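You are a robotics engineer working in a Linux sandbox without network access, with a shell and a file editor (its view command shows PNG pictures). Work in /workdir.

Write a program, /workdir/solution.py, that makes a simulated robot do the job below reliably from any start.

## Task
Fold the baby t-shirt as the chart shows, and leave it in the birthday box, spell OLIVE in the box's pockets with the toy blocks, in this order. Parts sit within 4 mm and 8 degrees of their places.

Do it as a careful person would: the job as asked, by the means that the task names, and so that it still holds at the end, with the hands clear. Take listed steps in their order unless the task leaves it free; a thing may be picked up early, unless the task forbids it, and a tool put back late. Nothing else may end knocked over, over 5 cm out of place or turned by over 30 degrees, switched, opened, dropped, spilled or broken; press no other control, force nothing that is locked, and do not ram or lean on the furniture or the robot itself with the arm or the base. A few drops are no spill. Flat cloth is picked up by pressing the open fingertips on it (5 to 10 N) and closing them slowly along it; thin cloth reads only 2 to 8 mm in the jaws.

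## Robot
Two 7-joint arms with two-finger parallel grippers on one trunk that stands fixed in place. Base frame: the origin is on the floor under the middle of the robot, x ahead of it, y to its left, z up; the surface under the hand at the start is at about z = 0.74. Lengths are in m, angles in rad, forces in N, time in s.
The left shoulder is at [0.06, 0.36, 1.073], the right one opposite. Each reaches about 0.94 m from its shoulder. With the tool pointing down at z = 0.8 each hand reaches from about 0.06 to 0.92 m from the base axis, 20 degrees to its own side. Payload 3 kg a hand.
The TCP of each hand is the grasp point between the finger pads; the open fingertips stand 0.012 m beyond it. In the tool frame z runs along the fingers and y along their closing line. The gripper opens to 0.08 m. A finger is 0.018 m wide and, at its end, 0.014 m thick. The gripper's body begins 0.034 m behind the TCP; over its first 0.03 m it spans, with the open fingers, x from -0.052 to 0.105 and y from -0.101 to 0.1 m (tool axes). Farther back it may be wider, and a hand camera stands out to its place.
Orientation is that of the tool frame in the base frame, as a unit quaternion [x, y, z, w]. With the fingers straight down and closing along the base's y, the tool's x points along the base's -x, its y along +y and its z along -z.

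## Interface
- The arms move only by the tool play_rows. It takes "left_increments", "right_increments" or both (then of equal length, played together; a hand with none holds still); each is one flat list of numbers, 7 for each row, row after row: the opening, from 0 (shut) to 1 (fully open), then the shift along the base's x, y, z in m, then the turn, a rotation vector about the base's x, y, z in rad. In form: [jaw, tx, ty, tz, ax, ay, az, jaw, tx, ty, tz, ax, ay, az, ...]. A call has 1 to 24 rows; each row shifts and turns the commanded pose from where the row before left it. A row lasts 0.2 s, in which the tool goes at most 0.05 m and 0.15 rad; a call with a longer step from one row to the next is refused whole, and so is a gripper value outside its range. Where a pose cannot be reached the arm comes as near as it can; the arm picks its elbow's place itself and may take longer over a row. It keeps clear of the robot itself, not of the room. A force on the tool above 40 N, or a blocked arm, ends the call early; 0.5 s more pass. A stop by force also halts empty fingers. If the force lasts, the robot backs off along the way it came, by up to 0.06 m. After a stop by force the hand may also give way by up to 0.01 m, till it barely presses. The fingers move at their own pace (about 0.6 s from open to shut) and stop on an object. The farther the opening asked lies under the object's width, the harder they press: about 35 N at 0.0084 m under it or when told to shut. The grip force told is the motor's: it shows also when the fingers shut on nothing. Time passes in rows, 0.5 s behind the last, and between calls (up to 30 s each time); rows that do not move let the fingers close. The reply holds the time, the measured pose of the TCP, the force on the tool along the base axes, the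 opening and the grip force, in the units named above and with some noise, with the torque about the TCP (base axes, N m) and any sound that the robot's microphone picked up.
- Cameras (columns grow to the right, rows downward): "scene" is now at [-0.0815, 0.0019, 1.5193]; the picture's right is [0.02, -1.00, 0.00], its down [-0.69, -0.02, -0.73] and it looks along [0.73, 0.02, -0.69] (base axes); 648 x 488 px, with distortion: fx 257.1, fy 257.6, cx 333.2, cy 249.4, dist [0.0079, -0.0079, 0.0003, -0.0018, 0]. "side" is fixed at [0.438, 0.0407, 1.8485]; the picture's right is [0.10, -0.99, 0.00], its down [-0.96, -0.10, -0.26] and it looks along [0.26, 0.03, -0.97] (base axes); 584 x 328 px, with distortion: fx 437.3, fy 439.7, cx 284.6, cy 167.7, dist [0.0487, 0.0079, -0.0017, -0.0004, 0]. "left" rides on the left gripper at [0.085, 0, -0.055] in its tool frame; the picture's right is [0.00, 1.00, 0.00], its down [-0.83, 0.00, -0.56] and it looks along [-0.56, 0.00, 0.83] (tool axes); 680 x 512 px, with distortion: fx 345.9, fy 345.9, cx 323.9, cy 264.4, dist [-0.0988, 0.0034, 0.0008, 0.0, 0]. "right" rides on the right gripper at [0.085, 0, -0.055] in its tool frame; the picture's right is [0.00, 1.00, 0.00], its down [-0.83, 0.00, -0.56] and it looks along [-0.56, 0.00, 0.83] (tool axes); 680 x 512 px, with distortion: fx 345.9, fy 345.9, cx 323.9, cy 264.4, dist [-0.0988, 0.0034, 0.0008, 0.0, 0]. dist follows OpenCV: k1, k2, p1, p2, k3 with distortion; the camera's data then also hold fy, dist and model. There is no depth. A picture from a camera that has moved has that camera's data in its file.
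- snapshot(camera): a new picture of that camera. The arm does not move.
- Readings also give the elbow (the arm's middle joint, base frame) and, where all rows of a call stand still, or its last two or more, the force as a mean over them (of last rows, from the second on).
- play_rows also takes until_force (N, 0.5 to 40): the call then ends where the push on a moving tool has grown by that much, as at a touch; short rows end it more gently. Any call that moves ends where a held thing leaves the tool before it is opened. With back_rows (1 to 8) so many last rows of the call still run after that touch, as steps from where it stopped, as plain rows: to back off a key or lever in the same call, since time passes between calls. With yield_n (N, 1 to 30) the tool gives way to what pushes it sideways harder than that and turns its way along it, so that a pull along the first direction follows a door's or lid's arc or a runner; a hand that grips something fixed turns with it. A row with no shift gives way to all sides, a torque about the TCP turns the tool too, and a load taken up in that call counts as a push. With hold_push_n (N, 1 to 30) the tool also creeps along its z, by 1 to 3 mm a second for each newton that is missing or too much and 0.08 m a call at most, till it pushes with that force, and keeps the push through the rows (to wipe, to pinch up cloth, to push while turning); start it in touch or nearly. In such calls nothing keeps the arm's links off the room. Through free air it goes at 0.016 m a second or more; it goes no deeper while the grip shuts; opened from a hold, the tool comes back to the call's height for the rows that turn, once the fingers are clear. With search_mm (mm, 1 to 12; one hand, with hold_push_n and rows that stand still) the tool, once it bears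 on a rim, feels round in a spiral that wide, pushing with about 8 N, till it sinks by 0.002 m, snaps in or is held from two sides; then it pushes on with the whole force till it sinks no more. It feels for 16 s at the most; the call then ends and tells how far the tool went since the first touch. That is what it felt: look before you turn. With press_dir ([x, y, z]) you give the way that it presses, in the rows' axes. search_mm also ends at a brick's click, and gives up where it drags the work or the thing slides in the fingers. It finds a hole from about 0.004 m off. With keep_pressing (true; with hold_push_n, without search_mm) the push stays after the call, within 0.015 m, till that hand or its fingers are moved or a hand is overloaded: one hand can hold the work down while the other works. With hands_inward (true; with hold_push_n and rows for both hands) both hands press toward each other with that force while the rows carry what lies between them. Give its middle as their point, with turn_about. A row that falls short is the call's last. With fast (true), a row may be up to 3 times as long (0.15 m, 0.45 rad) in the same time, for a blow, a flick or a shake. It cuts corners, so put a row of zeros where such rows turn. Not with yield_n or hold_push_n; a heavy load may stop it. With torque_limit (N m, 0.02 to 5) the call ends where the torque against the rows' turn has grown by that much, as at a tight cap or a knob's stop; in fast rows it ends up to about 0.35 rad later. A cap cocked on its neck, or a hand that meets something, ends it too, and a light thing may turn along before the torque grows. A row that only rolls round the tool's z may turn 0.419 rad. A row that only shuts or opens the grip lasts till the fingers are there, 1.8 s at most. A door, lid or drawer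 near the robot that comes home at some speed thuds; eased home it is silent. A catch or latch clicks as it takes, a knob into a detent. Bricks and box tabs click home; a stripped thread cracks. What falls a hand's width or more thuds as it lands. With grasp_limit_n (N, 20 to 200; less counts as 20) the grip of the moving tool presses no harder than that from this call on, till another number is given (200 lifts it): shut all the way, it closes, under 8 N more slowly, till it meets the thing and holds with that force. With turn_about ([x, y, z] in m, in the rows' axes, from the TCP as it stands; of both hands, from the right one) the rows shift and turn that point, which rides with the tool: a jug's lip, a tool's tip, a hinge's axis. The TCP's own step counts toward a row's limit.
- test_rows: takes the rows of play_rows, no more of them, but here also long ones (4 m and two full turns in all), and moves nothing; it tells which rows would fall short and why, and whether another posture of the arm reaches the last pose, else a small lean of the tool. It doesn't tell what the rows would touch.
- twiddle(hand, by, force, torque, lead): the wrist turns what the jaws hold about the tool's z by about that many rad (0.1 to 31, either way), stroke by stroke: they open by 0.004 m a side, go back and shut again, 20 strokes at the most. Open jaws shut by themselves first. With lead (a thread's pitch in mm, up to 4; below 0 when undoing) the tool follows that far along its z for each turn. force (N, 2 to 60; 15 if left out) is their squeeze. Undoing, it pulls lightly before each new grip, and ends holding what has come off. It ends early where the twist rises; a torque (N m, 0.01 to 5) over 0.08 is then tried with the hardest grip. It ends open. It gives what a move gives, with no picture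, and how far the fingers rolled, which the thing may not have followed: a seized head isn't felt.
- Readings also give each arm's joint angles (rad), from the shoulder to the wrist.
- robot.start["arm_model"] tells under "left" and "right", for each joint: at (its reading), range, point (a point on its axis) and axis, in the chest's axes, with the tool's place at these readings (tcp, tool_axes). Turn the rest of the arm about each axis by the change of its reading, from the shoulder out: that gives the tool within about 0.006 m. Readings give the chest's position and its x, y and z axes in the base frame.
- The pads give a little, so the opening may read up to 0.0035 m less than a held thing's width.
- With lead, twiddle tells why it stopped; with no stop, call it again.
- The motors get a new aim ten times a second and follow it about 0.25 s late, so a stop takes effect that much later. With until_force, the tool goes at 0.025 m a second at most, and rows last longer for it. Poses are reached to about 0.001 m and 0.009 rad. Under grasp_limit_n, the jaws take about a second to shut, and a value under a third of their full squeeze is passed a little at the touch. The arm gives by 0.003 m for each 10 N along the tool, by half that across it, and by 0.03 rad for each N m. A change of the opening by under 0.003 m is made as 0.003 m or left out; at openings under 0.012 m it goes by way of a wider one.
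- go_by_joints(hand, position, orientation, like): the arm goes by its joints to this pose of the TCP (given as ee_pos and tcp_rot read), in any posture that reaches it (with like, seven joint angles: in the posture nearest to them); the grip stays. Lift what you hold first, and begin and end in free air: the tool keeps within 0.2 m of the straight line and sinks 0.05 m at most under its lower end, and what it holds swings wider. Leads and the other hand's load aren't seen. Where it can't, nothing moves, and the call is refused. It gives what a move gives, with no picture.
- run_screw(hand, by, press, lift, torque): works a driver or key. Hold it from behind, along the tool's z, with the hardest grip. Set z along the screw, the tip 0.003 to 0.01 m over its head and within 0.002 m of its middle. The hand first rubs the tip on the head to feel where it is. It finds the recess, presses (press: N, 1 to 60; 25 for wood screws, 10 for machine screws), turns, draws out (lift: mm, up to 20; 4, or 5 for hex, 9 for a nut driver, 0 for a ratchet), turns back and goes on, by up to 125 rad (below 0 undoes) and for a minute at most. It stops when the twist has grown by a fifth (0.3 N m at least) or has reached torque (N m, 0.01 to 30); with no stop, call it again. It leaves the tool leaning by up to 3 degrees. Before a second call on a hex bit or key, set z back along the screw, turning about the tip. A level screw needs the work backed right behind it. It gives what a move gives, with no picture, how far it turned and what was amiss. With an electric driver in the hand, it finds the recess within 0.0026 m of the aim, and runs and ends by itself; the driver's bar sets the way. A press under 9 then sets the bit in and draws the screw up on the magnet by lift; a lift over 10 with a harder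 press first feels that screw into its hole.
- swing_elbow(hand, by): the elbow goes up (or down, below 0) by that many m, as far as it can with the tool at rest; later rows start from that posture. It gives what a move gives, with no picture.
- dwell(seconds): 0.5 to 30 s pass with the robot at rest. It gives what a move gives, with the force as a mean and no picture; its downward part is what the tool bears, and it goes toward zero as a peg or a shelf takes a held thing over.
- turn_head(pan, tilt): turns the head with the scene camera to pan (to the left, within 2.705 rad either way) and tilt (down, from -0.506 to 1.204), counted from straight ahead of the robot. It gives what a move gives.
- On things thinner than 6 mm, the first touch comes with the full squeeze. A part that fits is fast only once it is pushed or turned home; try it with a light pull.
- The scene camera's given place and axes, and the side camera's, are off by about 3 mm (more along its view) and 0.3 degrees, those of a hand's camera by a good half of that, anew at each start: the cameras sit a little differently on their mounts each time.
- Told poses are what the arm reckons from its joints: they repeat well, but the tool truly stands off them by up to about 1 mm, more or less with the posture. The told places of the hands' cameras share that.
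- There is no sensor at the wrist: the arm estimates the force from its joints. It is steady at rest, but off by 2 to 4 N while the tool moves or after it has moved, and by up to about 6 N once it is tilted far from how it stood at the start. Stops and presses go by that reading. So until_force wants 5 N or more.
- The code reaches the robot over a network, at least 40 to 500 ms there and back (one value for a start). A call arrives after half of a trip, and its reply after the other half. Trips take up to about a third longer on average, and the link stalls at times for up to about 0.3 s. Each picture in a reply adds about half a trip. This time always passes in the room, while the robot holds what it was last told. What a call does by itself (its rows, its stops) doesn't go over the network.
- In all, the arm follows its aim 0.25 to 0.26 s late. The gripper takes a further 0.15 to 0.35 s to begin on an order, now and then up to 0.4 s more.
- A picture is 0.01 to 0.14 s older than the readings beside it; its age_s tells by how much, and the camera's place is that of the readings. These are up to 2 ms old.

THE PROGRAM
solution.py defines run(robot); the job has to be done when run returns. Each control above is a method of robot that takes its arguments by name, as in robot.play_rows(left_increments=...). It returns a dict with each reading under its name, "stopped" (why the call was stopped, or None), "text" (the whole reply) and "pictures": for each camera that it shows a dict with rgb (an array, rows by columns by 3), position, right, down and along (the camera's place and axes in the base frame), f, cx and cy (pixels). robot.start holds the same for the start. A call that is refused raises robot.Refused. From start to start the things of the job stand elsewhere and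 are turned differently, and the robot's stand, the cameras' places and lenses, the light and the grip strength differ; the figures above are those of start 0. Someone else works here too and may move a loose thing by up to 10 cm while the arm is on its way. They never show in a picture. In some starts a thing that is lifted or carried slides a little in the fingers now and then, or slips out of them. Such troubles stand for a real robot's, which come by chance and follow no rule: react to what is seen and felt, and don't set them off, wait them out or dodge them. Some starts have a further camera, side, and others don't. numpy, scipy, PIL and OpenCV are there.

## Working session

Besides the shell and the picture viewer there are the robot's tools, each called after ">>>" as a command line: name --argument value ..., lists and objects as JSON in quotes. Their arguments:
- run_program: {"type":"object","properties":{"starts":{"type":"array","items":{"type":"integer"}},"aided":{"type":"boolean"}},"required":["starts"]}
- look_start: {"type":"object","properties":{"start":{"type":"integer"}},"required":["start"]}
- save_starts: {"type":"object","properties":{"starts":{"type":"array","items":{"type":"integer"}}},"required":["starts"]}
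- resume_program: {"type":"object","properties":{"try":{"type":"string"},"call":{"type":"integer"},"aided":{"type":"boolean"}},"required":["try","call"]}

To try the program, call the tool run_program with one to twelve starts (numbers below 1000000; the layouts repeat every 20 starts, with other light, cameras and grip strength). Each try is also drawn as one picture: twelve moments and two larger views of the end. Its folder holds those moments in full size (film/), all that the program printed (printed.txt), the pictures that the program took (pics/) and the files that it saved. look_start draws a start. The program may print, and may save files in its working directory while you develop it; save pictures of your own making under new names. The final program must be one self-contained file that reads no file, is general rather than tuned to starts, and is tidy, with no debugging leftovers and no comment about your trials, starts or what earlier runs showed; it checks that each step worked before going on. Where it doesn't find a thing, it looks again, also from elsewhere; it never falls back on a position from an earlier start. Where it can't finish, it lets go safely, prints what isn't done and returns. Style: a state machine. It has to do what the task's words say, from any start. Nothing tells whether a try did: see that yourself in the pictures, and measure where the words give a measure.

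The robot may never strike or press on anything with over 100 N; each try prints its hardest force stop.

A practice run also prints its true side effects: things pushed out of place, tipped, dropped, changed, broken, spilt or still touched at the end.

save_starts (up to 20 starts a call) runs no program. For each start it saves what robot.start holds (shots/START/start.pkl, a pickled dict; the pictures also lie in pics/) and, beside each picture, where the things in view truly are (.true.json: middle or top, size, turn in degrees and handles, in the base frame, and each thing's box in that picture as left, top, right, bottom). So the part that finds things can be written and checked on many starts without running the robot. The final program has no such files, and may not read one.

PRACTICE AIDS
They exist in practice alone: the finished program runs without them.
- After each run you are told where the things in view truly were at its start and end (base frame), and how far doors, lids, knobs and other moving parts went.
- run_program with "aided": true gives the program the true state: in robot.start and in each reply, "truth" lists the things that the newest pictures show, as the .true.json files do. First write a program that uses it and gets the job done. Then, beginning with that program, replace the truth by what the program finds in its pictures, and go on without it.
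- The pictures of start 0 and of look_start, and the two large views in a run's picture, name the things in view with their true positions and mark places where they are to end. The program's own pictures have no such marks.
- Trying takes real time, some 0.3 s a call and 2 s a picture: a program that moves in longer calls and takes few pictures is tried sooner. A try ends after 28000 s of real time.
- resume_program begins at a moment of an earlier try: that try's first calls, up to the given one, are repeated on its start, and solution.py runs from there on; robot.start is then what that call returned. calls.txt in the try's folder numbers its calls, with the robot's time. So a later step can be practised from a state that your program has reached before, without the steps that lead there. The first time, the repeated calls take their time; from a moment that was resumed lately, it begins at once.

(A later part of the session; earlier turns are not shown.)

View /workdir/v/a.png

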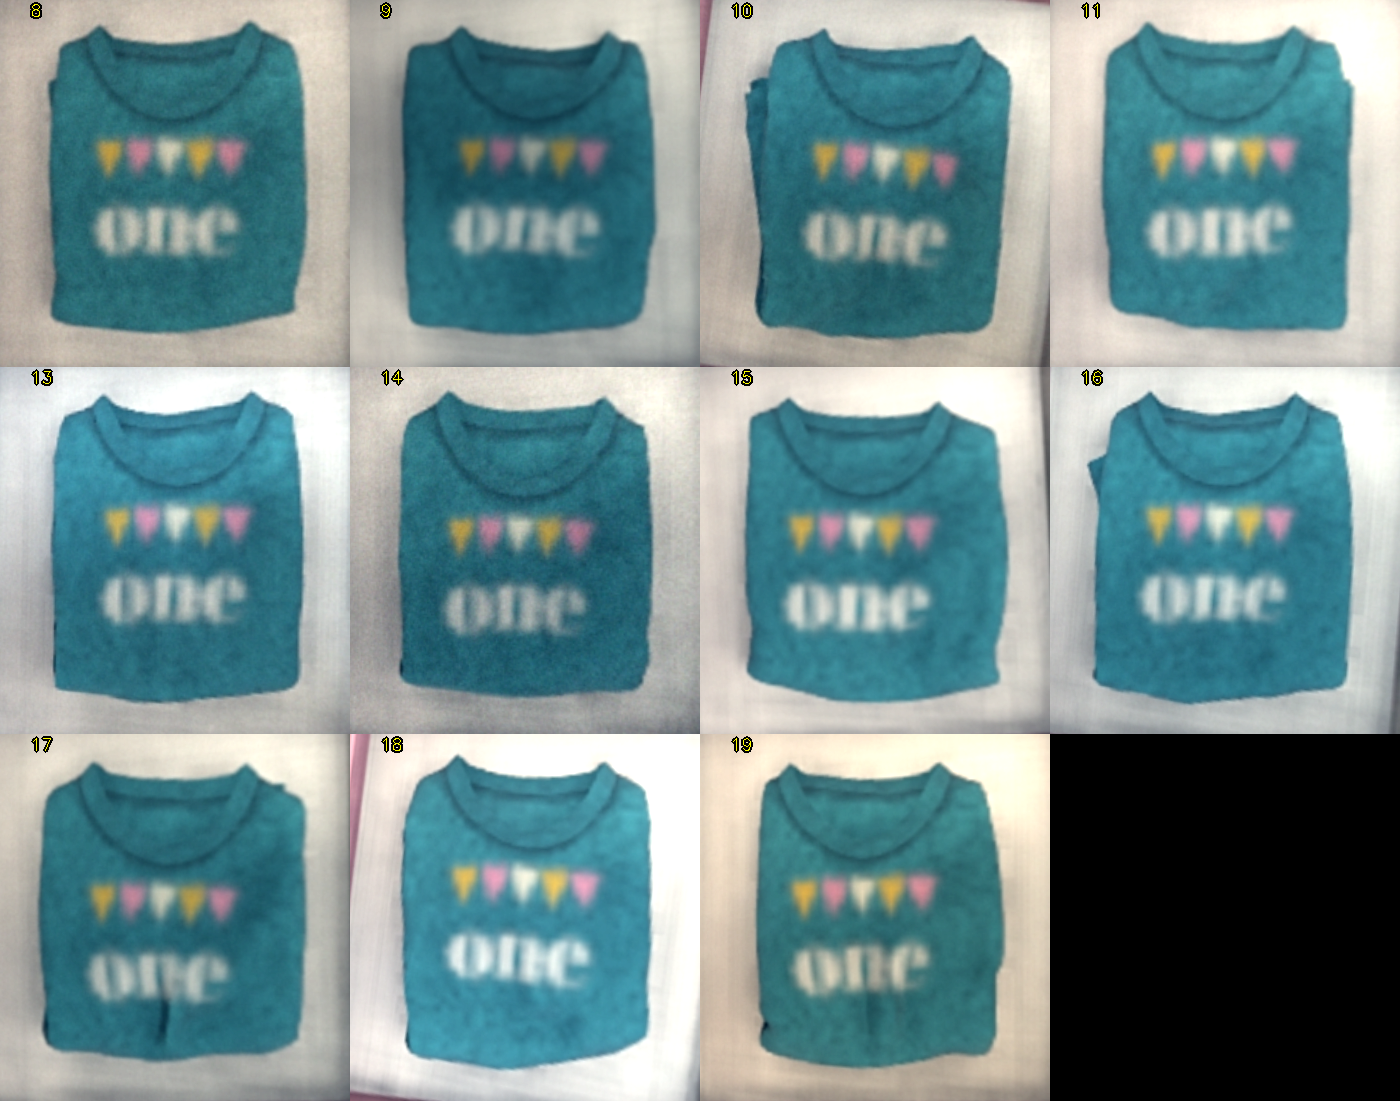

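```bash
cd /workdir; wc -l src/*.py; cat src/a_base.py src/d_room.py src/dd_machine.py src/g_run.py
```

```text
  343 src/a_base.py
  102 src/b_shirt_vision.py
   56 src/c_box_vision.py
  187 src/cc_block_vision.py
   44 src/d_room.py
   30 src/dd_machine.py
  392 src/e_shirt.py
  313 src/f_blocks.py
   23 src/g_run.py
 1490 total
"""Fold the baby t-shirt into the birthday box, then spell OLIVE in the box's pockets.

The job is two state machines, FoldShirt and SpellName. Every state looks, acts and names the next state;
the next look is the check of what the last state did.
Lengths are in m, angles in degrees, forces in N.
"""
from collections import Counter, namedtuple

import cv2
import numpy as np
from scipy.optimize import least_squares, minimize
from scipy.spatial import cKDTree
from scipy.spatial.transform import Rotation

# ---------------------------------------------------------------- robot and table

HANDS = ("left", "right")
SIDE = {"left": 1, "right": -1}
SHOULDER = {"left": np.array([0.06, 0.36, 1.073]), "right": np.array([0.06, -0.36, 1.073])}
WRIST_BACK, WRIST_ASIDE, MAX_STRETCH = 0.207, 0.088, 0.708
CAMERA_ON_TOOL = np.array([0.085, 0.0, -0.055])
FINGERS_DOWN = Rotation.from_quat([0, 1, 0, 0])
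FULL_OPENING = 0.08
TABLE = 0.74


class Trouble(Exception):
    """A step did not work out."""


class Slipped(Trouble):
    """What a hand held has left it."""


# ---------------------------------------------------------------- plane geometry

def unit(v):
    v = np.asarray(v, float)
    return v / max(np.linalg.norm(v), 1e-9)


def heading(angle):
    return np.array([np.cos(np.radians(angle)), np.sin(np.radians(angle))])


def angle_of(v):
    return np.degrees(np.arctan2(v[1], v[0]))


def turned(points, angle):
    c, s = heading(angle)
    return np.asarray(points, float) @ np.array([[c, s], [-s, c]])


def wrapped(angle, middle=0.0, period=360.0):
    return (angle - middle + period / 2) % period - period / 2 + middle


def extreme(points, direction):
    return points[np.argmax(points @ np.asarray(direction, float))]


class Frame:
    """A place on the table: an origin, an axis u, and an axis v to the left of u."""

    def __init__(self, origin, angle):
        self.origin, self.angle = np.array(origin, float), float(angle)
        self.u, self.v = heading(angle), heading(angle + 90)

    def world(self, points):
        return turned(points, self.angle) + self.origin

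    def local(self, points):
        return turned(np.asarray(points) - self.origin, -self.angle)

    def toward(self, other, part):
        return Frame(self.origin + part * (other.origin - self.origin),
                     self.angle + part * wrapped(other.angle - self.angle))


# ---------------------------------------------------------------- arms

def pose(place, z, yaw, lean=(0, 0)):
    """A tool pose. At yaw 0 the jaws close along y; lean tells where the wrist tips, and how far."""
    return np.array([place[0], place[1], z, yaw, lean[0], lean[1]], float)


def raised(p, by):
    return p + [0, 0, by, 0, 0, 0]


def at_height(p, z):
    return raised(p, z - p[2])


def swing(lean):
    lean = np.radians(lean)
    return Rotation.from_rotvec(np.stack([-lean[..., 1], lean[..., 0], 0 * lean[..., 0]], -1))


def rotation_of(p):
    return swing(p[4:]) * Rotation.from_euler("z", p[3], degrees=True) * FINGERS_DOWN


def stretch(hand, position, leans):
    """How far the arm has to stretch for a tool position, for each of the leans."""
    axis = swing(leans).apply([0, 0, -1])
    back = SHOULDER[hand] - (position - WRIST_BACK * axis)
    along = (back * axis).sum(-1)
    aside = np.linalg.norm(back - along[..., None] * axis, axis=-1)
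    return np.hypot(along, aside - WRIST_ASIDE)


def in_reach(hand, p):
    """The pose, leaned toward the shoulder as far as is needed to reach it."""
    leans = p[4:] + np.arange(0, 56, 0.5)[:, None] * unit(SHOULDER[hand][:2] - p[:2])
    good = stretch(hand, p[:3], leans) <= MAX_STRETCH
    if not good.any():
        raise Trouble(f"{np.round(p[:3], 2)} is out of the {hand} hand's reach")
    return np.concatenate([p[:4], leans[np.argmax(good)]])


def distance_from(hand, place):
    return np.linalg.norm(place[:2] - SHOULDER[hand][:2])


def easy_yaw(hand, place):
    """The yaw in the middle of the wrist's range at a place."""
    return angle_of(place[:2] - SHOULDER[hand][:2]) - 45 * SIDE[hand]


def camera_pose(place, z, yaw, tip=0.0):
    """The tool pose that puts a hand's camera at a place, tipped toward looking straight down."""
    p = pose(place, z, yaw, tip * heading(yaw))
    p[:3] -= rotation_of(p).apply(CAMERA_ON_TOOL)
    return p


class Arms:
    """Moves the two hands through poses and keeps the newest readings."""

    def __init__(self, robot):
        self.robot = robot
        self.reading = robot.start if "left_ee_pos" in robot.start else robot.dwell(seconds=0.5)
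        self.jaw = {h: 0.0 if self.grip(h) > 3 else min(1.0, self.width(h) / FULL_OPENING) for h in HANDS}
        self.mount_errors = {h: [] for h in HANDS}

    def width(self, hand):
        return self.reading[hand + "_width"]

    def grip(self, hand):
        return self.reading[hand + "_grip_force"]

    def pose(self, hand):
        rotation = Rotation.from_quat(self.reading[hand + "_tcp_rot"])
        up = -rotation.apply([0, 0, 1])
        lean = np.degrees(np.arccos(min(up[2], 1.0))) * unit(up[:2])
        ahead = -(swing(lean).inv() * rotation).apply([1, 0, 0])
        position = np.array(self.reading[hand + "_ee_pos"])
        return np.array([*position, wrapped(angle_of(ahead), easy_yaw(hand, position)), *lean])

    def picture(self, camera):
        """A new picture; that of a hand's camera comes with the camera's corrected place."""
        picture = self.robot.snapshot(camera=camera)["pictures"][camera]
        if camera not in HANDS:
            return picture
        errors = self.mount_errors[camera]
        if self.width(camera) > FULL_OPENING - 0.0005:
            errors.append(mount_error(picture))
        if not errors:
            return picture
        shift = rotation_of(self.pose(camera)).apply(np.median(errors, axis=0))
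        return dict(picture, position=np.asarray(picture["position"]) + shift)

    def play(self, rows, **options):
        """Plays rows (a list for each hand); tells why they were stopped, or None."""
        count = len(next(iter(rows.values())))
        for first in range(0, count, 24):
            part = {h: rows[h][first:first + 24] for h in rows}
            increments = {h + "_increments": [float(x) for row in part[h] for x in row] for h in part}
            self.reading = self.robot.play_rows(**increments, **options)
            self.jaw.update({h: part[h][-1][0] for h in part})
            if self.reading["stopped"]:
                return self.reading["stopped"]
        return None

    def set_jaws(self, hands, *openings, **options):
        return self.play({h: [[opening] + [0] * 6 for opening in openings] for h in hands}, **options)

    @staticmethod
    def leg(hand, start, end, count):
        """Shifts and turns that lead from one pose to another in so many rows."""
        poses = [start] + [in_reach(hand, start + (end - start) * k / count) for k in range(1, count)] + [end]
        turns = [rotation_of(p) for p in poses]
        return np.array([[*(q[:3] - p[:3]), *(b * a.inv()).as_rotvec()]
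                         for p, q, a, b in zip(poses, poses[1:], turns, turns[1:])])

    def move(self, paths, jaw=None, step=0.049, exact=True, **options):
        """Takes each hand through its list of poses, in step with the other."""
        now = {h: self.pose(h) for h in paths}
        rows = {h: [] for h in paths}
        for goals in zip(*paths.values()):
            goal = {h: in_reach(h, p) for h, p in zip(paths, goals)}
            count = int(max(max(np.linalg.norm(goal[h][:3] - now[h][:3]) / step,
                                np.linalg.norm(goal[h][3:] - now[h][3:]) / 8.4) for h in paths)) + 1
            while True:
                legs = {h: self.leg(h, now[h], goal[h], count) for h in paths}
                if max(np.linalg.norm(leg[:, 3:], axis=1).max() for leg in legs.values()) < 0.149:
                    break
                count += 1
                if count > 80:
                    raise Trouble("there is no smooth way to a pose")
            for h in paths:
                opening = jaw.get(h) if isinstance(jaw, dict) else jaw
                rows[h] += [[self.jaw[h] if opening is None else opening, *row] for row in legs[h]]
            now = goal
        stopped = self.play(rows, **options)
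        if stopped and "left the tool" in stopped:
            raise Slipped(stopped)
        if stopped and "until_force" not in options:
            raise Trouble(stopped)
        if exact and not options and any(np.linalg.norm(self.pose(h)[:3] - now[h][:3]) > 0.01 for h in paths):
            raise Trouble("a hand fell short of its pose")
        return stopped

    def go(self, hand, *poses, **options):
        return self.move({hand: poses}, **options)

    def rise(self, hands, z):
        low = [h for h in hands if self.pose(h)[2] < z - 0.005]
        if low:
            self.move({h: [at_height(self.pose(h), z)] for h in low})

    def let_go(self):
        """Opens the hands a little where they are and lifts them clear."""
        self.play({h: [[min(1.0, self.width(h) / FULL_OPENING + 0.25)] + [0] * 6] for h in HANDS})
        self.rise(HANDS, 0.86)


# ---------------------------------------------------------------- pictures

def project(picture, points):
    """Pixels of points in the base frame."""
    ray = points - np.asarray(picture["position"])
    depth = np.maximum(ray @ np.asarray(picture["along"]), 1e-3)
    x, y = ray @ np.asarray(picture["right"]) / depth, ray @ np.asarray(picture["down"]) / depth
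    k1, k2, p1, p2, k3 = picture.get("dist", [0] * 5)
    r2 = np.minimum(x * x + y * y, 2.5)
    gain = 1 + r2 * (k1 + r2 * (k2 + r2 * k3))
    column = picture["cx"] + picture["f"] * (x * gain + 2 * p1 * x * y + p2 * (r2 + 2 * x * x))
    row = picture["cy"] + picture.get("fy", picture["f"]) * (y * gain + p1 * (r2 + 2 * y * y) + 2 * p2 * x * y)
    return np.stack([column, row], -1)


def colours_at(picture, points):
    """The picture's colours at a two-dimensional array of points; black where it does not reach."""
    pixels = project(picture, points).astype(np.float32)
    return cv2.remap(picture["rgb"], pixels[..., 0], pixels[..., 1], cv2.INTER_LINEAR).astype(np.float32)


def peak_of(values, places):
    k = int(np.clip(np.argmax(values), 1, len(values) - 2))
    before, top, after = values[k - 1:k + 2]
    return places[k] + (places[1] - places[0]) * np.clip(0.5 * (after - before) / max(2 * top - before - after, 1e-9), -1, 1)


def mount_error(picture):
    """How far a hand's camera sits off its told place (tool axes), from where it sees the open pads."""
    face, pad_back, pad_end = 0.009, 0.04956, 0.0104
    camera = dict(picture, position=CAMERA_ON_TOOL, right=[0, 1, 0], down=[-0.829, 0, -0.559], along=[-0.559, 0, 0.829])
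    z, y = np.arange(-0.008, 0.022, 0.0002), np.arange(-0.06, 0.06, 0.0002)
    zs, ys = np.meshgrid(z, y, indexing="ij")
    grey = cv2.GaussianBlur(colours_at(camera, np.dstack([0 * ys + face, ys, zs])).mean(-1), (0, 0), 2)
    rise_z, rise_y = np.gradient(np.log(grey + 10))
    backs, ends = [], []
    for side in (1, -1):
        near = np.abs(side * y - pad_back) < 0.0045
        backs.append(peak_of(side * rise_y[(z > -0.002) & (z < 0.005)].mean(0)[near], y[near]))
        near = np.abs(z - pad_end) < 0.006
        profile = rise_z[:, np.abs(backs[-1] - side * 0.0045 - y) < 0.0025].mean(1)[near]
        ends.append((profile.max(), peak_of(profile, z[near])))
    scale = (backs[0] - backs[1]) / 2 / pad_back
    error = [(CAMERA_ON_TOOL[0] - face) * (1 / scale - 1), -np.mean(backs) / scale,
             pad_end - CAMERA_ON_TOOL[2] - (max(ends)[1] - CAMERA_ON_TOOL[2]) / scale]
    return np.clip(error, -0.004, 0.004)


class TopView:
    """A picture redrawn as seen from straight above, true to scale at height z. Rows run along x."""

    def __init__(self, picture, z, middle, half, pixel=0.001, blur=1.0):
        self.pixel = pixel
        self.corner = np.asarray(middle, float) - half
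        x, y = (np.arange(0, 2 * h, pixel) for h in np.broadcast_to(half, 2))
        self.places = np.stack(np.meshgrid(x, y, indexing="ij"), -1) + self.corner
        image = colours_at(picture, np.dstack([self.places, np.full(self.places.shape[:2], z)]))
        self.seen = image.sum(-1) > 0
        self.image = cv2.GaussianBlur(image, (0, 0), blur)
        self.r, self.g, self.b = np.moveaxis(self.image / (self.image.sum(-1, keepdims=True) + 20), -1, 0)

    def outlines(self, mask, least_area=0.0):
        """The outlines of a mask's patches, the largest first."""
        contours, _ = cv2.findContours(mask.astype(np.uint8), cv2.RETR_EXTERNAL, cv2.CHAIN_APPROX_NONE)
        contours = [c for c in contours if cv2.contourArea(c) * self.pixel ** 2 > least_area]
        return [c[:, 0, ::-1] * self.pixel + self.corner for c in sorted(contours, key=cv2.contourArea, reverse=True)]

    def sample(self, layer, places):
        """A layer of this view at a two-dimensional array of places."""
        cells = ((places - self.corner) / self.pixel).astype(np.float32)
        return cv2.remap(layer.astype(np.float32), cells[..., 1], cells[..., 0], cv2.INTER_LINEAR,
                         borderMode=cv2.BORDER_REPLICATE)

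    def best_frame(self, layer, points, weights, guess, shift, turn):
        """The frame near a guess in which the weighted points gather the most of a layer, and that sum."""
        grid = np.linspace(-1, 1, 9)
        offsets = np.stack(np.meshgrid(grid, grid), -1).reshape(-1, 1, 2)
        while shift > self.pixel / 3:
            angles = guess.angle + turn * grid[::2]
            sums = np.array([self.sample(layer, guess.origin + shift * offsets + turned(points, a)) @ weights
                             for a in angles])
            i, k = np.unravel_index(np.argmax(sums), sums.shape)
            guess = Frame(guess.origin + shift * offsets[k, 0], angles[i])
            shift, turn = shift / 2.5, turn / 2
        return guess, sums[i, k]


def opened(mask, size):
    return cv2.morphologyEx(mask.astype(np.uint8), cv2.MORPH_OPEN, np.ones((size, size))) > 0


def closed(mask, size):
    return cv2.morphologyEx(mask.astype(np.uint8), cv2.MORPH_CLOSE, np.ones((size, size))) > 0


def area_of(outline):
    return cv2.contourArea(outline.astype(np.float32))


def middle_of(outline):
    moments = cv2.moments((outline * 1000).astype(np.float32))
    return np.array([moments["m10"], moments["m01"]]) / moments["m00"] / 1000


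# ---------------------------------------------------------------- where things are

class Room:
    """Keeps track of the table's edge, the heap and the box."""

    def __init__(self, arms):
        self.arms = arms
        self.heap = self.edge = self.box = None
        self.read_scene(arms.robot.start["pictures"].get("scene") or arms.picture("scene"))
        for pan in (0.0, -0.4, 0.4):
            if self.heap is not None and self.edge and self.box:
                return
            self.look_round(pan)
        if self.heap is None or not self.edge or not self.box:
            raise Trouble("the shirt, the table or the box is not to be seen")

    def read_scene(self, picture):
        outline = shirt_outline(picture, (0.72, 0.0), 0.76, 0.003, (0.25, 0.7))
        if outline is not None:
            self.heap = middle_of(outline)
            self.edge = self.edge or table_edge(picture, self.heap[1])
        self.box = rough_box(picture) or self.box

    def look_round(self, pan):
        """Looks with the head's camera, with the hands out of its way."""
        self.arms.rise(HANDS, 0.9)
        self.arms.move({h: [pose((0.4, 0.55 * SIDE[h]), 1.0, 0)] for h in HANDS}, exact=False)
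        self.arms.robot.turn_head(pan=pan, tilt=0.8)
        self.read_scene(self.arms.picture("scene"))

    def look_at_box(self, empty=range(5)):
        """Finds the box anew with the right hand's camera, and gives the picture."""
        for attempt, z in enumerate((1.08, 1.18, 1.1)):
            if attempt == 2:
                self.look_round(-0.3)
            middle = self.box.world([BOX_MIDDLE, 0])
            self.arms.go("right", camera_pose(middle - (0.065, 0), z, 0, 16), jaw=1.0)
            picture = self.arms.picture("right")
            box = find_box(picture, middle, empty)
            print("    box", box and (box.origin, box.angle))
            if box:
                self.box = box
                return picture
        raise Trouble("the box is not to be seen")
# ---------------------------------------------------------------- the state machine

class Machine:
    """Runs states: each is a method that does one step and returns the next state, or None at the end."""

    MOST_STEPS, MOST_TROUBLES = 40, 8

    def __init__(self, arms, room):
        self.arms, self.room = arms, room
        self.visits = Counter()

    def recover(self, state):
        """Makes the hands safe after a state went wrong, and names the state to go on with."""
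        self.arms.let_go()
        return state

    def run(self, state):
        troubles, failed = 0, False
        while state:
            if sum(self.visits.values()) >= self.MOST_STEPS or troubles > self.MOST_TROUBLES:
                raise Trouble(f"too many tries; the last step was {state.__name__}")
            try:
                if failed:
                    state, failed = self.recover(state), False
                print(f"{self.arms.reading['time_s']:.0f} s: {state.__name__}")
                self.visits[state.__name__] += 1
                state = state()
            except (Trouble, self.arms.robot.Refused) as trouble:
                print("   ", trouble)
                troubles, failed = troubles + 1, True
# ---------------------------------------------------------------- the job

def run(robot):
    arms = Arms(robot)
    undone = {"shirt": ["the shirt is not folded into the box"], "name": ["the name is not spelled"]}
    try:
        room = Room(arms)
        shirt = FoldShirt(arms, room)
        shirt.run(shirt.open_heap)
        undone["shirt"] = shirt.faults
        name = SpellName(arms, room)
        try:
            name.run(name.survey)
        finally:
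            undone["name"] = [f"the {letter} is not in its pocket" for letter in NAME if letter not in name.seated]
    except Exception as trouble:
        print("Giving up:", repr(trouble))
    try:
        arms.let_go()
    except (Trouble, robot.Refused) as trouble:
        print("The hands could not be lifted clear:", trouble)
    undone = undone["shirt"] + undone["name"]
    print("Not done: " + "; ".join(undone) + "." if undone else "Done.")
```

```bash
cd /workdir; cat src/e_shirt.py
```

```text
# ---------------------------------------------------------------- folding the shirt

WIDTH, LENGTH, TOLERANCE = 0.15, 0.18, 0.01
ON_CLOTH = 0.7565
FAR, NEAR = -1, 1
SLEEVE_U, HEM_U = -0.1, -0.322
HALF_GRIP = 0.052
BED = -0.149


def side_by_side(frame, points, z, splay=0.0):
    """Poses at two points of a frame, for the left and the right hand, with the cameras outward."""
    places = dict(zip(HANDS, frame.world(points)))
    along = angle_of(places["left"] - places["right"])
    axis = wrapped(wrapped(frame.angle, along, 90), 90)
    return {h: pose(places[h], z, axis - 90 - 90 * SIDE[h], SIDE[h] * splay * heading(axis)) for h in HANDS}


def levelled(hand, p, most_roll=4.5):
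    """The pose within reach, turned as far as is needed for both fingertips to meet the cloth together."""
    p = in_reach(hand, p)
    free = np.degrees(np.arcsin(most_roll / max(np.linalg.norm(p[4:]), most_roll)))
    across = wrapped(p[3] - angle_of(p[4:]), 0, 180)
    return p + [0, 0, 0, np.clip(across, -free, free) - across, 0, 0]


def path_through(stages):
    """Each hand's list of poses, from a list of both hands' poses."""
    return {h: [poses[h] for poses in stages] for h in stages[0]}


class FoldShirt(Machine):
    """Spreads the shirt face down, folds in its sides and its hem, and turns it over into the box."""

    MOST_STEPS = 70
    WIPE, HEM_ASIDE = 0.0, 0.0
    FAR_LINES, SLEEVE_SHIFT = (0.078, 0.068), 0.016
    STRIP, NEAR_EXTRA = (0.151, 0.134), (0.011, 0.008)
    HEM_GAP, REDO, TUCK = 0.024, 0, 0.078
    FOLD_INSET, FOLD_OPENING, END_LEAN, ARC = 0.01, 0.43, 10, 0.06

    def __init__(self, arms, room):
        super().__init__(arms, room)
        self.middle, self.axis = room.heap, 96.0
        self.lane = room.heap[1] - (0.05 if room.heap[1] > 0 else 0.03)
        self.havens, self.misses, self.refolds = {}, 0, 0
        self.faults = []

    def rest(self, hand):
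        return pose((0.53, self.lane + 0.34 * SIDE[hand]), 0.95, -90 * SIDE[hand])

    def workplace(self, ahead, aside, angle):
        """A frame near the lane, moved toward the middle of the robot so that both hands reach it."""
        return Frame((self.room.edge + ahead, self.lane + aside + np.clip(0.03 - self.lane, 0, 0.07)), angle)

    # -- looking

    def look(self, z):
        """The shirt's outline, seen from above by the camera of the nearer hand."""
        hand, other = HANDS if self.middle[1] > -0.04 else HANDS[::-1]
        yaw = -90 * SIDE[hand] if abs(self.axis - 90) < 45 else 0
        self.arms.rise(HANDS, 0.82)
        self.arms.move({hand: [camera_pose(self.middle - 0.09 * heading(yaw), 1.18, yaw, 12)],
                        other: [self.rest(other)]}, jaw={hand: 1.0})
        self.picture = self.arms.picture(hand)
        outline = shirt_outline(self.picture, self.middle, z)
        if outline is None:
            self.room.look_round(0.0)
            self.middle = self.room.heap
            raise Trouble("the shirt was not in view")
        return outline

    def look_flat(self, template=SHIRT_EDGE):
        """The spread shirt's frame, its outline in that frame, and the share of its edge that lies as it should."""
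        outline = self.look(0.744)
        guesses = [Frame(middle_of(outline) + turned([0.17, v], angle), angle)
                   for angle in (self.axis - 6, self.axis + 6) for v in (-0.03, 0.0, 0.03)]
        frame, share = fit_shirt(outline, self.room.edge, template, guesses)
        self.axis = frame.angle
        print("    flat", frame.origin, frame.angle, share, "far",
              np.array([-frame.local(outline)[np.abs(frame.local(outline)[:, 0] - u) < 0.004, 1].min(initial=0) for u in (-0.05, -0.1, -0.15, -0.2, -0.26, -0.32)]))
        return frame, frame.local(outline), share

    def look_band(self, z, trim):
        """The folded shirt's frame, with u toward the collar, and its outline in that frame."""
        outline = self.look(z)
        frame = fit_band(outline, self.axis, trim)
        self.axis, self.middle = frame.angle, frame.origin
        points = frame.local(outline)
        print("    band", frame.origin, frame.angle, "length", np.ptp(points[:, 0]), "widths", widths_of(points))
        return frame, points

    # -- handling cloth

    def come_down(self, poses, opening):
        above = {h: at_height(p, 0.85) for h, p in poses.items()}
        if len(poses) == 2:
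            between = poses["left"][:2] - poses["right"][:2]
            for h in HANDS:
                above[h][:2] += SIDE[h] * max(0.0, 0.2 - np.linalg.norm(between)) / 2 * unit(between)
        paths = {h: [above[h], raised(poses[h], 0.02), poses[h]] if h in poses else [self.rest(h)] * 3 for h in HANDS}
        self.arms.move(paths, jaw={h: opening for h in poses}, exact=False)

    def close_on_cloth(self, hands, opening, force=4):
        self.arms.set_jaws(hands, opening, 0.0, hold_push_n=force)
        weak = [h for h in hands if self.arms.grip(h) < 12]
        if weak:
            self.arms.play({h: [[0, 0, 0, 0.003, 0, 0, 0], [self.arms.width(h) / FULL_OPENING + 0.08] + [0] * 6, [0] * 7]
                            for h in weak})
        print("    pinch", {h: (self.arms.pose(h), self.arms.width(h), self.arms.grip(h)) for h in hands})

    def holds_cloth(self, hand):
        return self.arms.width(hand) > 0.0008

    def pinch(self, poses, opening=0.3, deeper=None, bite=0.0015, force=4):
        """Presses the open fingertips on the cloth and shuts them; too thin a bite is taken again, deeper in."""
        poses = {h: levelled(h, p) for h, p in poses.items()}
        opening += 0.07 * (self.misses % 3)
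        self.havens = {}
        self.come_down(poses, opening)
        self.close_on_cloth(poses, opening, force)
        for again in (1, 2):
            thin = [h for h in poses if deeper is not None and self.arms.width(h) < bite]
            if thin:
                self.arms.set_jaws(thin, opening)
                inside = {h: poses[h] + [*(again * deeper), 0, 0, 0, 0] for h in thin}
                self.arms.move({h: [raised(poses[h], 0.02), raised(inside[h], 0.02), inside[h]] for h in thin}, exact=False)
                self.close_on_cloth(thin, opening, force)
        self.misses = 0 if all(map(self.holds_cloth, poses)) else self.misses + 1
        if self.misses:
            raise Trouble("a pinch missed the cloth")
        self.havens = {h: raised(p, 0.008) for h, p in poses.items()}

    def release(self, hands, wipe=(0, 0), opening=0.25):
        """Opens, brushes the cloth flat in the way of wipe, and rises."""
        self.arms.play({h: [[opening] + [0] * 6] + [[opening, *np.divide(wipe, 2), 0.002, 0, 0, 0]] * 2
                        + [[opening, 0, 0, dz, 0, 0, 0] for dz in (0.01, 0.03, 0.04)] for h in hands})
        self.havens = {}

    def turn_over(self, goals, steps=8):
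        """Carries the pinched edge through an arc to its goals, as one turns a page."""
        paths = {h: [] for h in goals}
        for h, goal in goals.items():
            start = self.arms.pose(h)
            radius = np.linalg.norm(goal[:2] - start[:2]) / 2
            for part in np.arange(1, steps + 1) / steps:
                slack = 1 - 0.2 * np.sin(np.pi * part)
                p = start + part * (goal - start)
                p[:2] = (start[:2] + goal[:2] + (start[:2] - goal[:2]) * slack * np.cos(np.pi * part)) / 2
                paths[h].append(raised(p, radius * slack * np.sin(np.pi * part)))
        self.arms.move(paths, step=0.035, exact=False)

    def slide(self, stages, opening, force):
        """Presses on the cloth at the first poses and slides it through the others."""
        self.come_down(stages[0], opening)
        self.arms.set_jaws(stages[0], opening, opening, hold_push_n=force)
        self.arms.move({h: [at_height(p, self.arms.pose(h)[2]) for p in path[1:]] for h, path in path_through(stages).items()},
                       step=0.025, hold_push_n=force)
        self.arms.rise(stages[0], 0.83)

    def lay_out(self, grips, apart):
        """Takes the shirt by a sleeve and the hem's corner below it, lets it hang, and draws it over the table's edge."""
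        self.pinch(grips)
        edge, (shoulder_x, shoulder_y, _) = self.room.edge, SHOULDER["left"]
        short = max(0.0, edge + 0.31 - shoulder_x - np.sqrt(0.81 ** 2 - (shoulder_y - self.lane - apart / 2) ** 2))
        sleeve_end, hem_end = 0.31 - short, 0.255 - 0.4 * short
        ways = {"left": [(0.04, 1.13), (-0.07, 1.1), (-0.07, 0.87), (0.02, 0.785), (sleeve_end - 0.025, 0.775), (sleeve_end, 0.762)],
                "right": [(0.04, 1.06), (-0.07, 1.03), (-0.07, 0.8), (-0.05, 0.785), (hem_end - 0.025, 0.775), (hem_end, 0.762)]}
        yaws = {h: grips[h][3] for h in HANDS}
        paths = {h: [pose((edge + x, self.lane + apart / 2 * SIDE[h]), z, yaws[h]) for x, z in ways[h]] for h in HANDS}
        sleeve, hem = grips["left"], grips["right"]
        x = min(edge + 0.14, hem[0] + 0.02)
        lifted = {"left": pose((x, sleeve[1] + 0.013 * (sleeve[1] - hem[1] < 0.22)), 0.9 + 0.04 * (hem[0] > sleeve[0] + 0.06), yaws["left"]),
                  "right": pose((x, min(hem[1], sleeve[1] - 0.22)), 0.9, yaws["right"])}
        self.havens = {h: pose((edge + 0.28, self.lane + 0.11 * SIDE[h]), 0.768, yaws[h]) for h in HANDS}
        self.middle, self.axis = np.array([edge + 0.15, self.lane]), 96.0
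        self.arms.move({h: [lifted[h]] + paths[h][:2] for h in HANDS})
        self.arms.move({h: paths[h][2:] for h in HANDS}, exact=False)
        self.release(HANDS, (self.WIPE, 0))

    def near_sleeve_hangs(self, frame):
        return frame.world([SLEEVE_U, NEAR * 0.195])[0] < self.room.edge

    def pull_onto_table(self, frame, spots, z):
        """Presses on two spots of the spread shirt and slides it until its near sleeve lies on the table."""
        goal = Frame((self.room.edge + 0.218, frame.origin[1]), 92)
        self.slide([side_by_side(frame.toward(goal, part), spots, z) for part in (0, 0.5, 1)], 0.1, 6)
        self.middle, self.axis = goal.world([-0.17, 0.03]), goal.angle

    def fold_side(self, frame, points, side, lines):
        """Folds one side in, along a line that lies so far from the middle at the sleeve and at the hem."""
        stations, lines = np.array([SLEEVE_U, HEM_U]), np.array(lines)
        reaches = np.array([reach_at(points, u, side) for u in stations]) - 0.008
        while frame.world([SLEEVE_U, side * reaches[0]])[0] < self.room.edge + 0.008:
            reaches[0] -= 0.002
        print("    side", reaches, lines)
        if (reaches < lines + 0.012).any():
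            print("    This side is not spread out.")
            return False
        grips = side_by_side(frame, np.stack([stations, side * reaches], -1), ON_CLOTH)
        self.pinch(grips, deeper=-side * 0.004 * frame.v)
        reaches = np.array([side * frame.local(self.arms.pose(h)[:2])[1] for h in HANDS])
        goals = side_by_side(frame, np.stack([stations - (self.SLEEVE_SHIFT, 0), side * (2 * lines - reaches)], -1), 0.766)
        self.turn_over(goals)
        self.release(HANDS, -side * 0.01 * frame.v)
        return True

    def recover(self, state):
        """Lays cloth that is still held down where it is safe, and lets go of it."""
        havens, self.havens = self.havens, {}
        if any(map(self.holds_cloth, havens)):
            self.arms.move({h: [at_height(self.arms.pose(h), max(self.arms.pose(h)[2], 0.79)), raised(p, 0.02), p]
                            for h, p in havens.items()}, exact=False)
        self.arms.let_go()
        if havens and over_box(self.room.box, self.middle):
            return self.check
        return self.spread if havens and state == self.open_heap else state

    # -- states

    def open_heap(self):
        """Pulls the heap open by the two corners that point toward the robot."""
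        outline = self.look(0.748)
        self.room.edge = table_edge(self.picture, self.middle[1]) or self.room.edge
        self.lay_out({"left": pose(extreme(outline, (-1, 1)) + (0.003, -0.011), ON_CLOTH, -90, (0, 10)),
                      "right": pose(extreme(outline, (0.3, -1)) + (0.006, 0.017), ON_CLOTH, 90, (0, -10))}, 0.28)
        return self.spread

    def spread(self):
        """Folds in the far side if the shirt lies flat and face down; else has it laid out anew."""
        frame, points, share = self.look_flat()
        hem = np.linalg.norm(extreme(points, (-1, FAR)) - extreme(points, (-1, NEAR)))
        face_up = print_middle(self.picture, frame.world(points), 0.746) is not None
        late = np.clip(self.visits["spread"] - 3 - 2 * self.refolds, 0, 6)
        print("    hem", hem, share, face_up)
        if not face_up and share > 0.95 - 0.012 * late and hem > 0.232 - 0.002 * late:
            if self.fold_side(frame, points, FAR, self.FAR_LINES):
                return self.draw_in
        if self.near_sleeve_hangs(frame):
            self.pull_onto_table(frame, [[-0.08, -0.085 + 0.05 * (self.lane < -0.05)], [-0.27, -0.075]], 0.76)
        return self.turn_shirt

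    def turn_shirt(self):
        """Lays the shirt out from its near side, which turns it over and lets the far side hang out smooth."""
        frame, points, share = self.look_flat()
        if self.near_sleeve_hangs(frame):
            self.pull_onto_table(frame, [[-0.08, -0.035], [-0.27, -0.055]], 0.76)
            return self.turn_shirt
        upright = Frame(frame.origin, np.clip(frame.angle, 84, 110))
        points = upright.local(frame.world(points))
        sleeve, hem = upright.world([extreme(points, (0.5, NEAR)) + (-0.012, -0.008),
                                     extreme(points, (-1, 0.7 * NEAR)) + (0.009, -0.006)])
        self.lay_out({"left": pose(sleeve, ON_CLOTH, -90), "right": pose(hem, ON_CLOTH, 90)}, 0.27)
        return self.spread

    def draw_in(self):
        """Slides the shirt onto the table until its near sleeve can be taken, and then folds in its near side."""
        frame, points, share = self.look_flat(SHIRT_EDGE[SHIRT_EDGE[:, 1] > -0.055])
        folds = np.array([reach_at(points, u, FAR) for u in (SLEEVE_U, HEM_U)])
        if self.near_sleeve_hangs(frame):
            self.pull_onto_table(frame, [[u, FAR * (min(reach_at(points, u, FAR), 0.1) - 0.018)] for u in (-0.08, -0.27)], 0.763)
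            return self.draw_in
        halves = np.divide(self.STRIP, 2)
        if (np.abs(folds - halves) > np.array([0.012, 0.016]) + 0.003 * self.refolds).any() or share < 0.8:
            return self.refold("the far side is not folded along its line")
        if not self.fold_side(frame, points, NEAR, halves + np.clip(halves - folds, -0.007, 0.008) + self.NEAR_EXTRA):
            return self.refold("the near side is not spread out")
        self.middle, self.axis = frame.world([-0.17, 0]), frame.angle
        return self.check_strip

    def refold(self, why):
        print(f"    Folding anew: {why}.")
        self.refolds += 1
        return self.turn_shirt

    def check_strip(self):
        """Has the shirt folded anew unless the strip is as wide as it should be, with the collar in its middle."""
        frame, points = self.look_band(0.748, (0.02, 0.04))
        widths, slack = widths_of(points), 0.002 * self.refolds
        print("    neck", neck_of(points))
        if self.refolds < self.REDO or abs(widths[:4].max() - 0.151) > 0.007 + slack or widths[-1] > 0.147 + slack:
            return self.refold("the strip is not as wide as it should be")
        if abs(neck_of(points)[1]) > 0.01 + slack:
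            return self.refold("the collar is not in the middle")
        return self.turn_strip

    def turn_strip(self):
        """Turns the strip until the two hands can take its hem side by side, and then folds the hem up."""
        frame, points = self.look_band(0.748, (0.02, 0.04))
        goal = self.workplace(0.2, -0.027, 24 + 30 * self.lane)
        collar, across = points[:, 0].max(), HALF_GRIP * np.array([1, -1])
        grips = np.array([[end_at(points, v, -1) + 0.009, v] for v in across])
        if abs(frame.angle - goal.angle) > 10 or frame.world(grips)[:, 0].min() < self.room.edge + 0.02:
            spots = [[0.09, 0.012], [-0.125, -0.012]]
            self.slide([side_by_side(frame.toward(goal, part), spots, 0.764) for part in np.linspace(0, 1, 7)], 0.75, 5)
            self.middle, self.axis = goal.origin, goal.angle
            return self.turn_strip
        self.pinch(side_by_side(frame, grips, 0.758, 11), deeper=0.004 * frame.u)
        held = np.mean([self.arms.pose(h)[:2] for h in HANDS], axis=0)
        grips[:, 0] = [frame.local(self.arms.pose(h)[:2])[0] for h in HANDS]
        self.arms.move(path_through([side_by_side(frame, grips - (0.09, 0), 0.768, 14)]), step=0.025, exact=False)
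        frame = Frame(frame.origin + np.mean([self.arms.pose(h)[:2] for h in HANDS], axis=0) - held, frame.angle)
        self.turn_over(side_by_side(frame, [[collar - self.HEM_GAP, v + self.HEM_ASIDE] for v in across], 0.772, 11), steps=10)
        self.release(HANDS, 0.012 * frame.u)
        self.middle = frame.world([collar - LENGTH / 2, 0])
        return self.turn_packet

    def turn_packet(self):
        """Slides the packet until it lies beside the box with its collar toward it, and then turns it over into the box."""
        frame, points = self.look_band(0.755, (0.02, 0.05))
        if np.ptp(points[:, 0]) > 0.9 * SHIRT_LENGTH:
            return self.turn_strip
        self.room.look_at_box()
        box = self.room.box
        goal = Frame(box.world([BED, BOX_SIDE + 0.034 + LENGTH / 2]), box.angle - 90)
        turn = wrapped(goal.angle - frame.angle)
        if abs(turn) > 12 or np.linalg.norm(goal.origin - frame.origin) > 0.025:
            yaw = wrapped(frame.angle + turn / 2, easy_yaw("right", goal.origin), 180) - turn / 2
            self.slide([{"right": pose(frame.toward(goal, part).origin, 0.772, yaw + part * turn)}
                        for part in np.linspace(0, 1, 9)], 0.95, 6)
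            self.middle, self.axis = goal.origin, goal.angle
            return self.turn_packet
        self.roll_into_box(frame, points)
        return self.smooth

    def roll_into_box(self, frame, points):
        """Draws the packet's fold low over its collar and the rim. It must not hang, or its sides come undone."""
        box = self.room.box
        fold = end_at(points, 0, -1) + self.FOLD_INSET
        start = Frame(frame.world([fold, 0]), frame.angle)
        end = Frame(box.world([BED, 0.012 - LENGTH / 2]), box.angle - 90)
        way = np.linalg.norm(end.origin - start.origin)

        def at(gone, z):
            place = start.toward(end, gone / way)
            return pose(place.origin, z, wrapped(place.angle + 90), self.END_LEAN * min(1, gone / 0.2) * place.u)

        self.pinch({"right": at(0, 0.766)}, self.FOLD_OPENING, 0.004 * frame.u, 0.003, force=8)
        self.havens, self.middle, self.axis = {"right": at(way, 0.768)}, box.world([BED, 0]), box.angle + 90
        arc = [at(gone, 0.76 + part * self.ARC) for gone, part in ((0.01, 0.4), (0.045, 0.8), (0.11, 1), (0.22, 1), (way - 0.1, 0.7))]
        self.arms.go("right", *arc, at(way - 0.04, 0.776), at(way, 0.768), step=0.03, exact=False)
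        self.release(["right"], 0.006 * end.u, 0.28)

    def look_in_box(self):
        self.arms.rise(HANDS, 0.84)
        self.arms.go("left", self.rest("left"))
        self.picture = self.room.look_at_box()
        outline = shirt_outline(self.picture, self.middle, 0.756)
        if outline is None or not over_box(self.room.box, middle_of(outline)):
            raise Trouble("the shirt does not lie in the box")
        frame = fit_band(outline, self.axis, (0.02, 0.04))
        points = frame.local(outline)
        print("    final", frame.origin, frame.angle, "length", np.ptp(points[:, 0]), "widths", widths_of(points), np.ptp(points[:, 1]))
        return frame, points

    def smooth(self):
        """Pats the packet's fold flat."""
        frame, points = self.look_in_box()
        for u, opening in ((0.018, 1.0), (0.018, 0.3)):
            spot = pose(frame.world([points[:, 0].min() + u, 0]), 0.772, wrapped(frame.angle, 70, 180))
            self.arms.go("right", raised(spot, 0.04), spot, jaw=opening)
            self.arms.set_jaws(["right"], opening, opening, opening, hold_push_n=8)
            print("    pat", self.arms.pose("right")[2])
            self.arms.rise(["right"], 0.81)
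        return self.check

    def tuck_in(self, frame, points, side):
        """Pushes what sticks out on one side back, with the fingertips close above the box's floor."""
        reach = (side * points[:, 1]).max()
        out = points[side * points[:, 1] > max(reach - 0.006, WIDTH / 2), 0]
        box, u = self.room.box, np.clip(np.median(out), points[:, 0].min() + 0.03, points[:, 0].max() - 0.05)
        opening = np.clip((np.ptp(out) - 0.03) / FULL_OPENING, 0.1, 0.6)
        start = box.local(frame.world([u, side * (reach + 0.016)]))
        start = box.world([np.clip(start[0], BED - 0.103, BED + 0.103), start[1]])
        start, end = (pose(place, BOX_FLOOR + 0.014, wrapped(frame.angle + 90, 0, 180)) for place in (start, frame.world([u, side * 0.079])))
        print("    tuck", side, reach, u, opening)
        self.arms.go("right", raised(start, 0.06), raised(start, 0.03), jaw=opening)
        self.arms.go("right", start, end, raised(start + 0.6 * (end - start), 0.01), raised(start, 0.06), step=0.008)

    def check(self):
        """Measures the shirt in the box, and tucks in what sticks out."""
        band, points = self.look_in_box()
        neck, u = neck_of(points), points[:, 0].min() + 0.025
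        foot = np.array([u, (reach_at(points, u, 1) - reach_at(points, u, -1)) / 2])
        print("    neck", neck, print_middle(self.picture, band.world(points), 0.77))
        frame = Frame(band.world(foot), band.angle + angle_of(neck - foot))
        square = frame.local(band.world(points))
        side = max((1, -1), key=lambda s: (s * square[:, 1]).max())
        if (side * square[:, 1]).max() > self.TUCK and self.visits["check"] < 3:
            self.tuck_in(frame, square, side)
            return self.check
        return None
```

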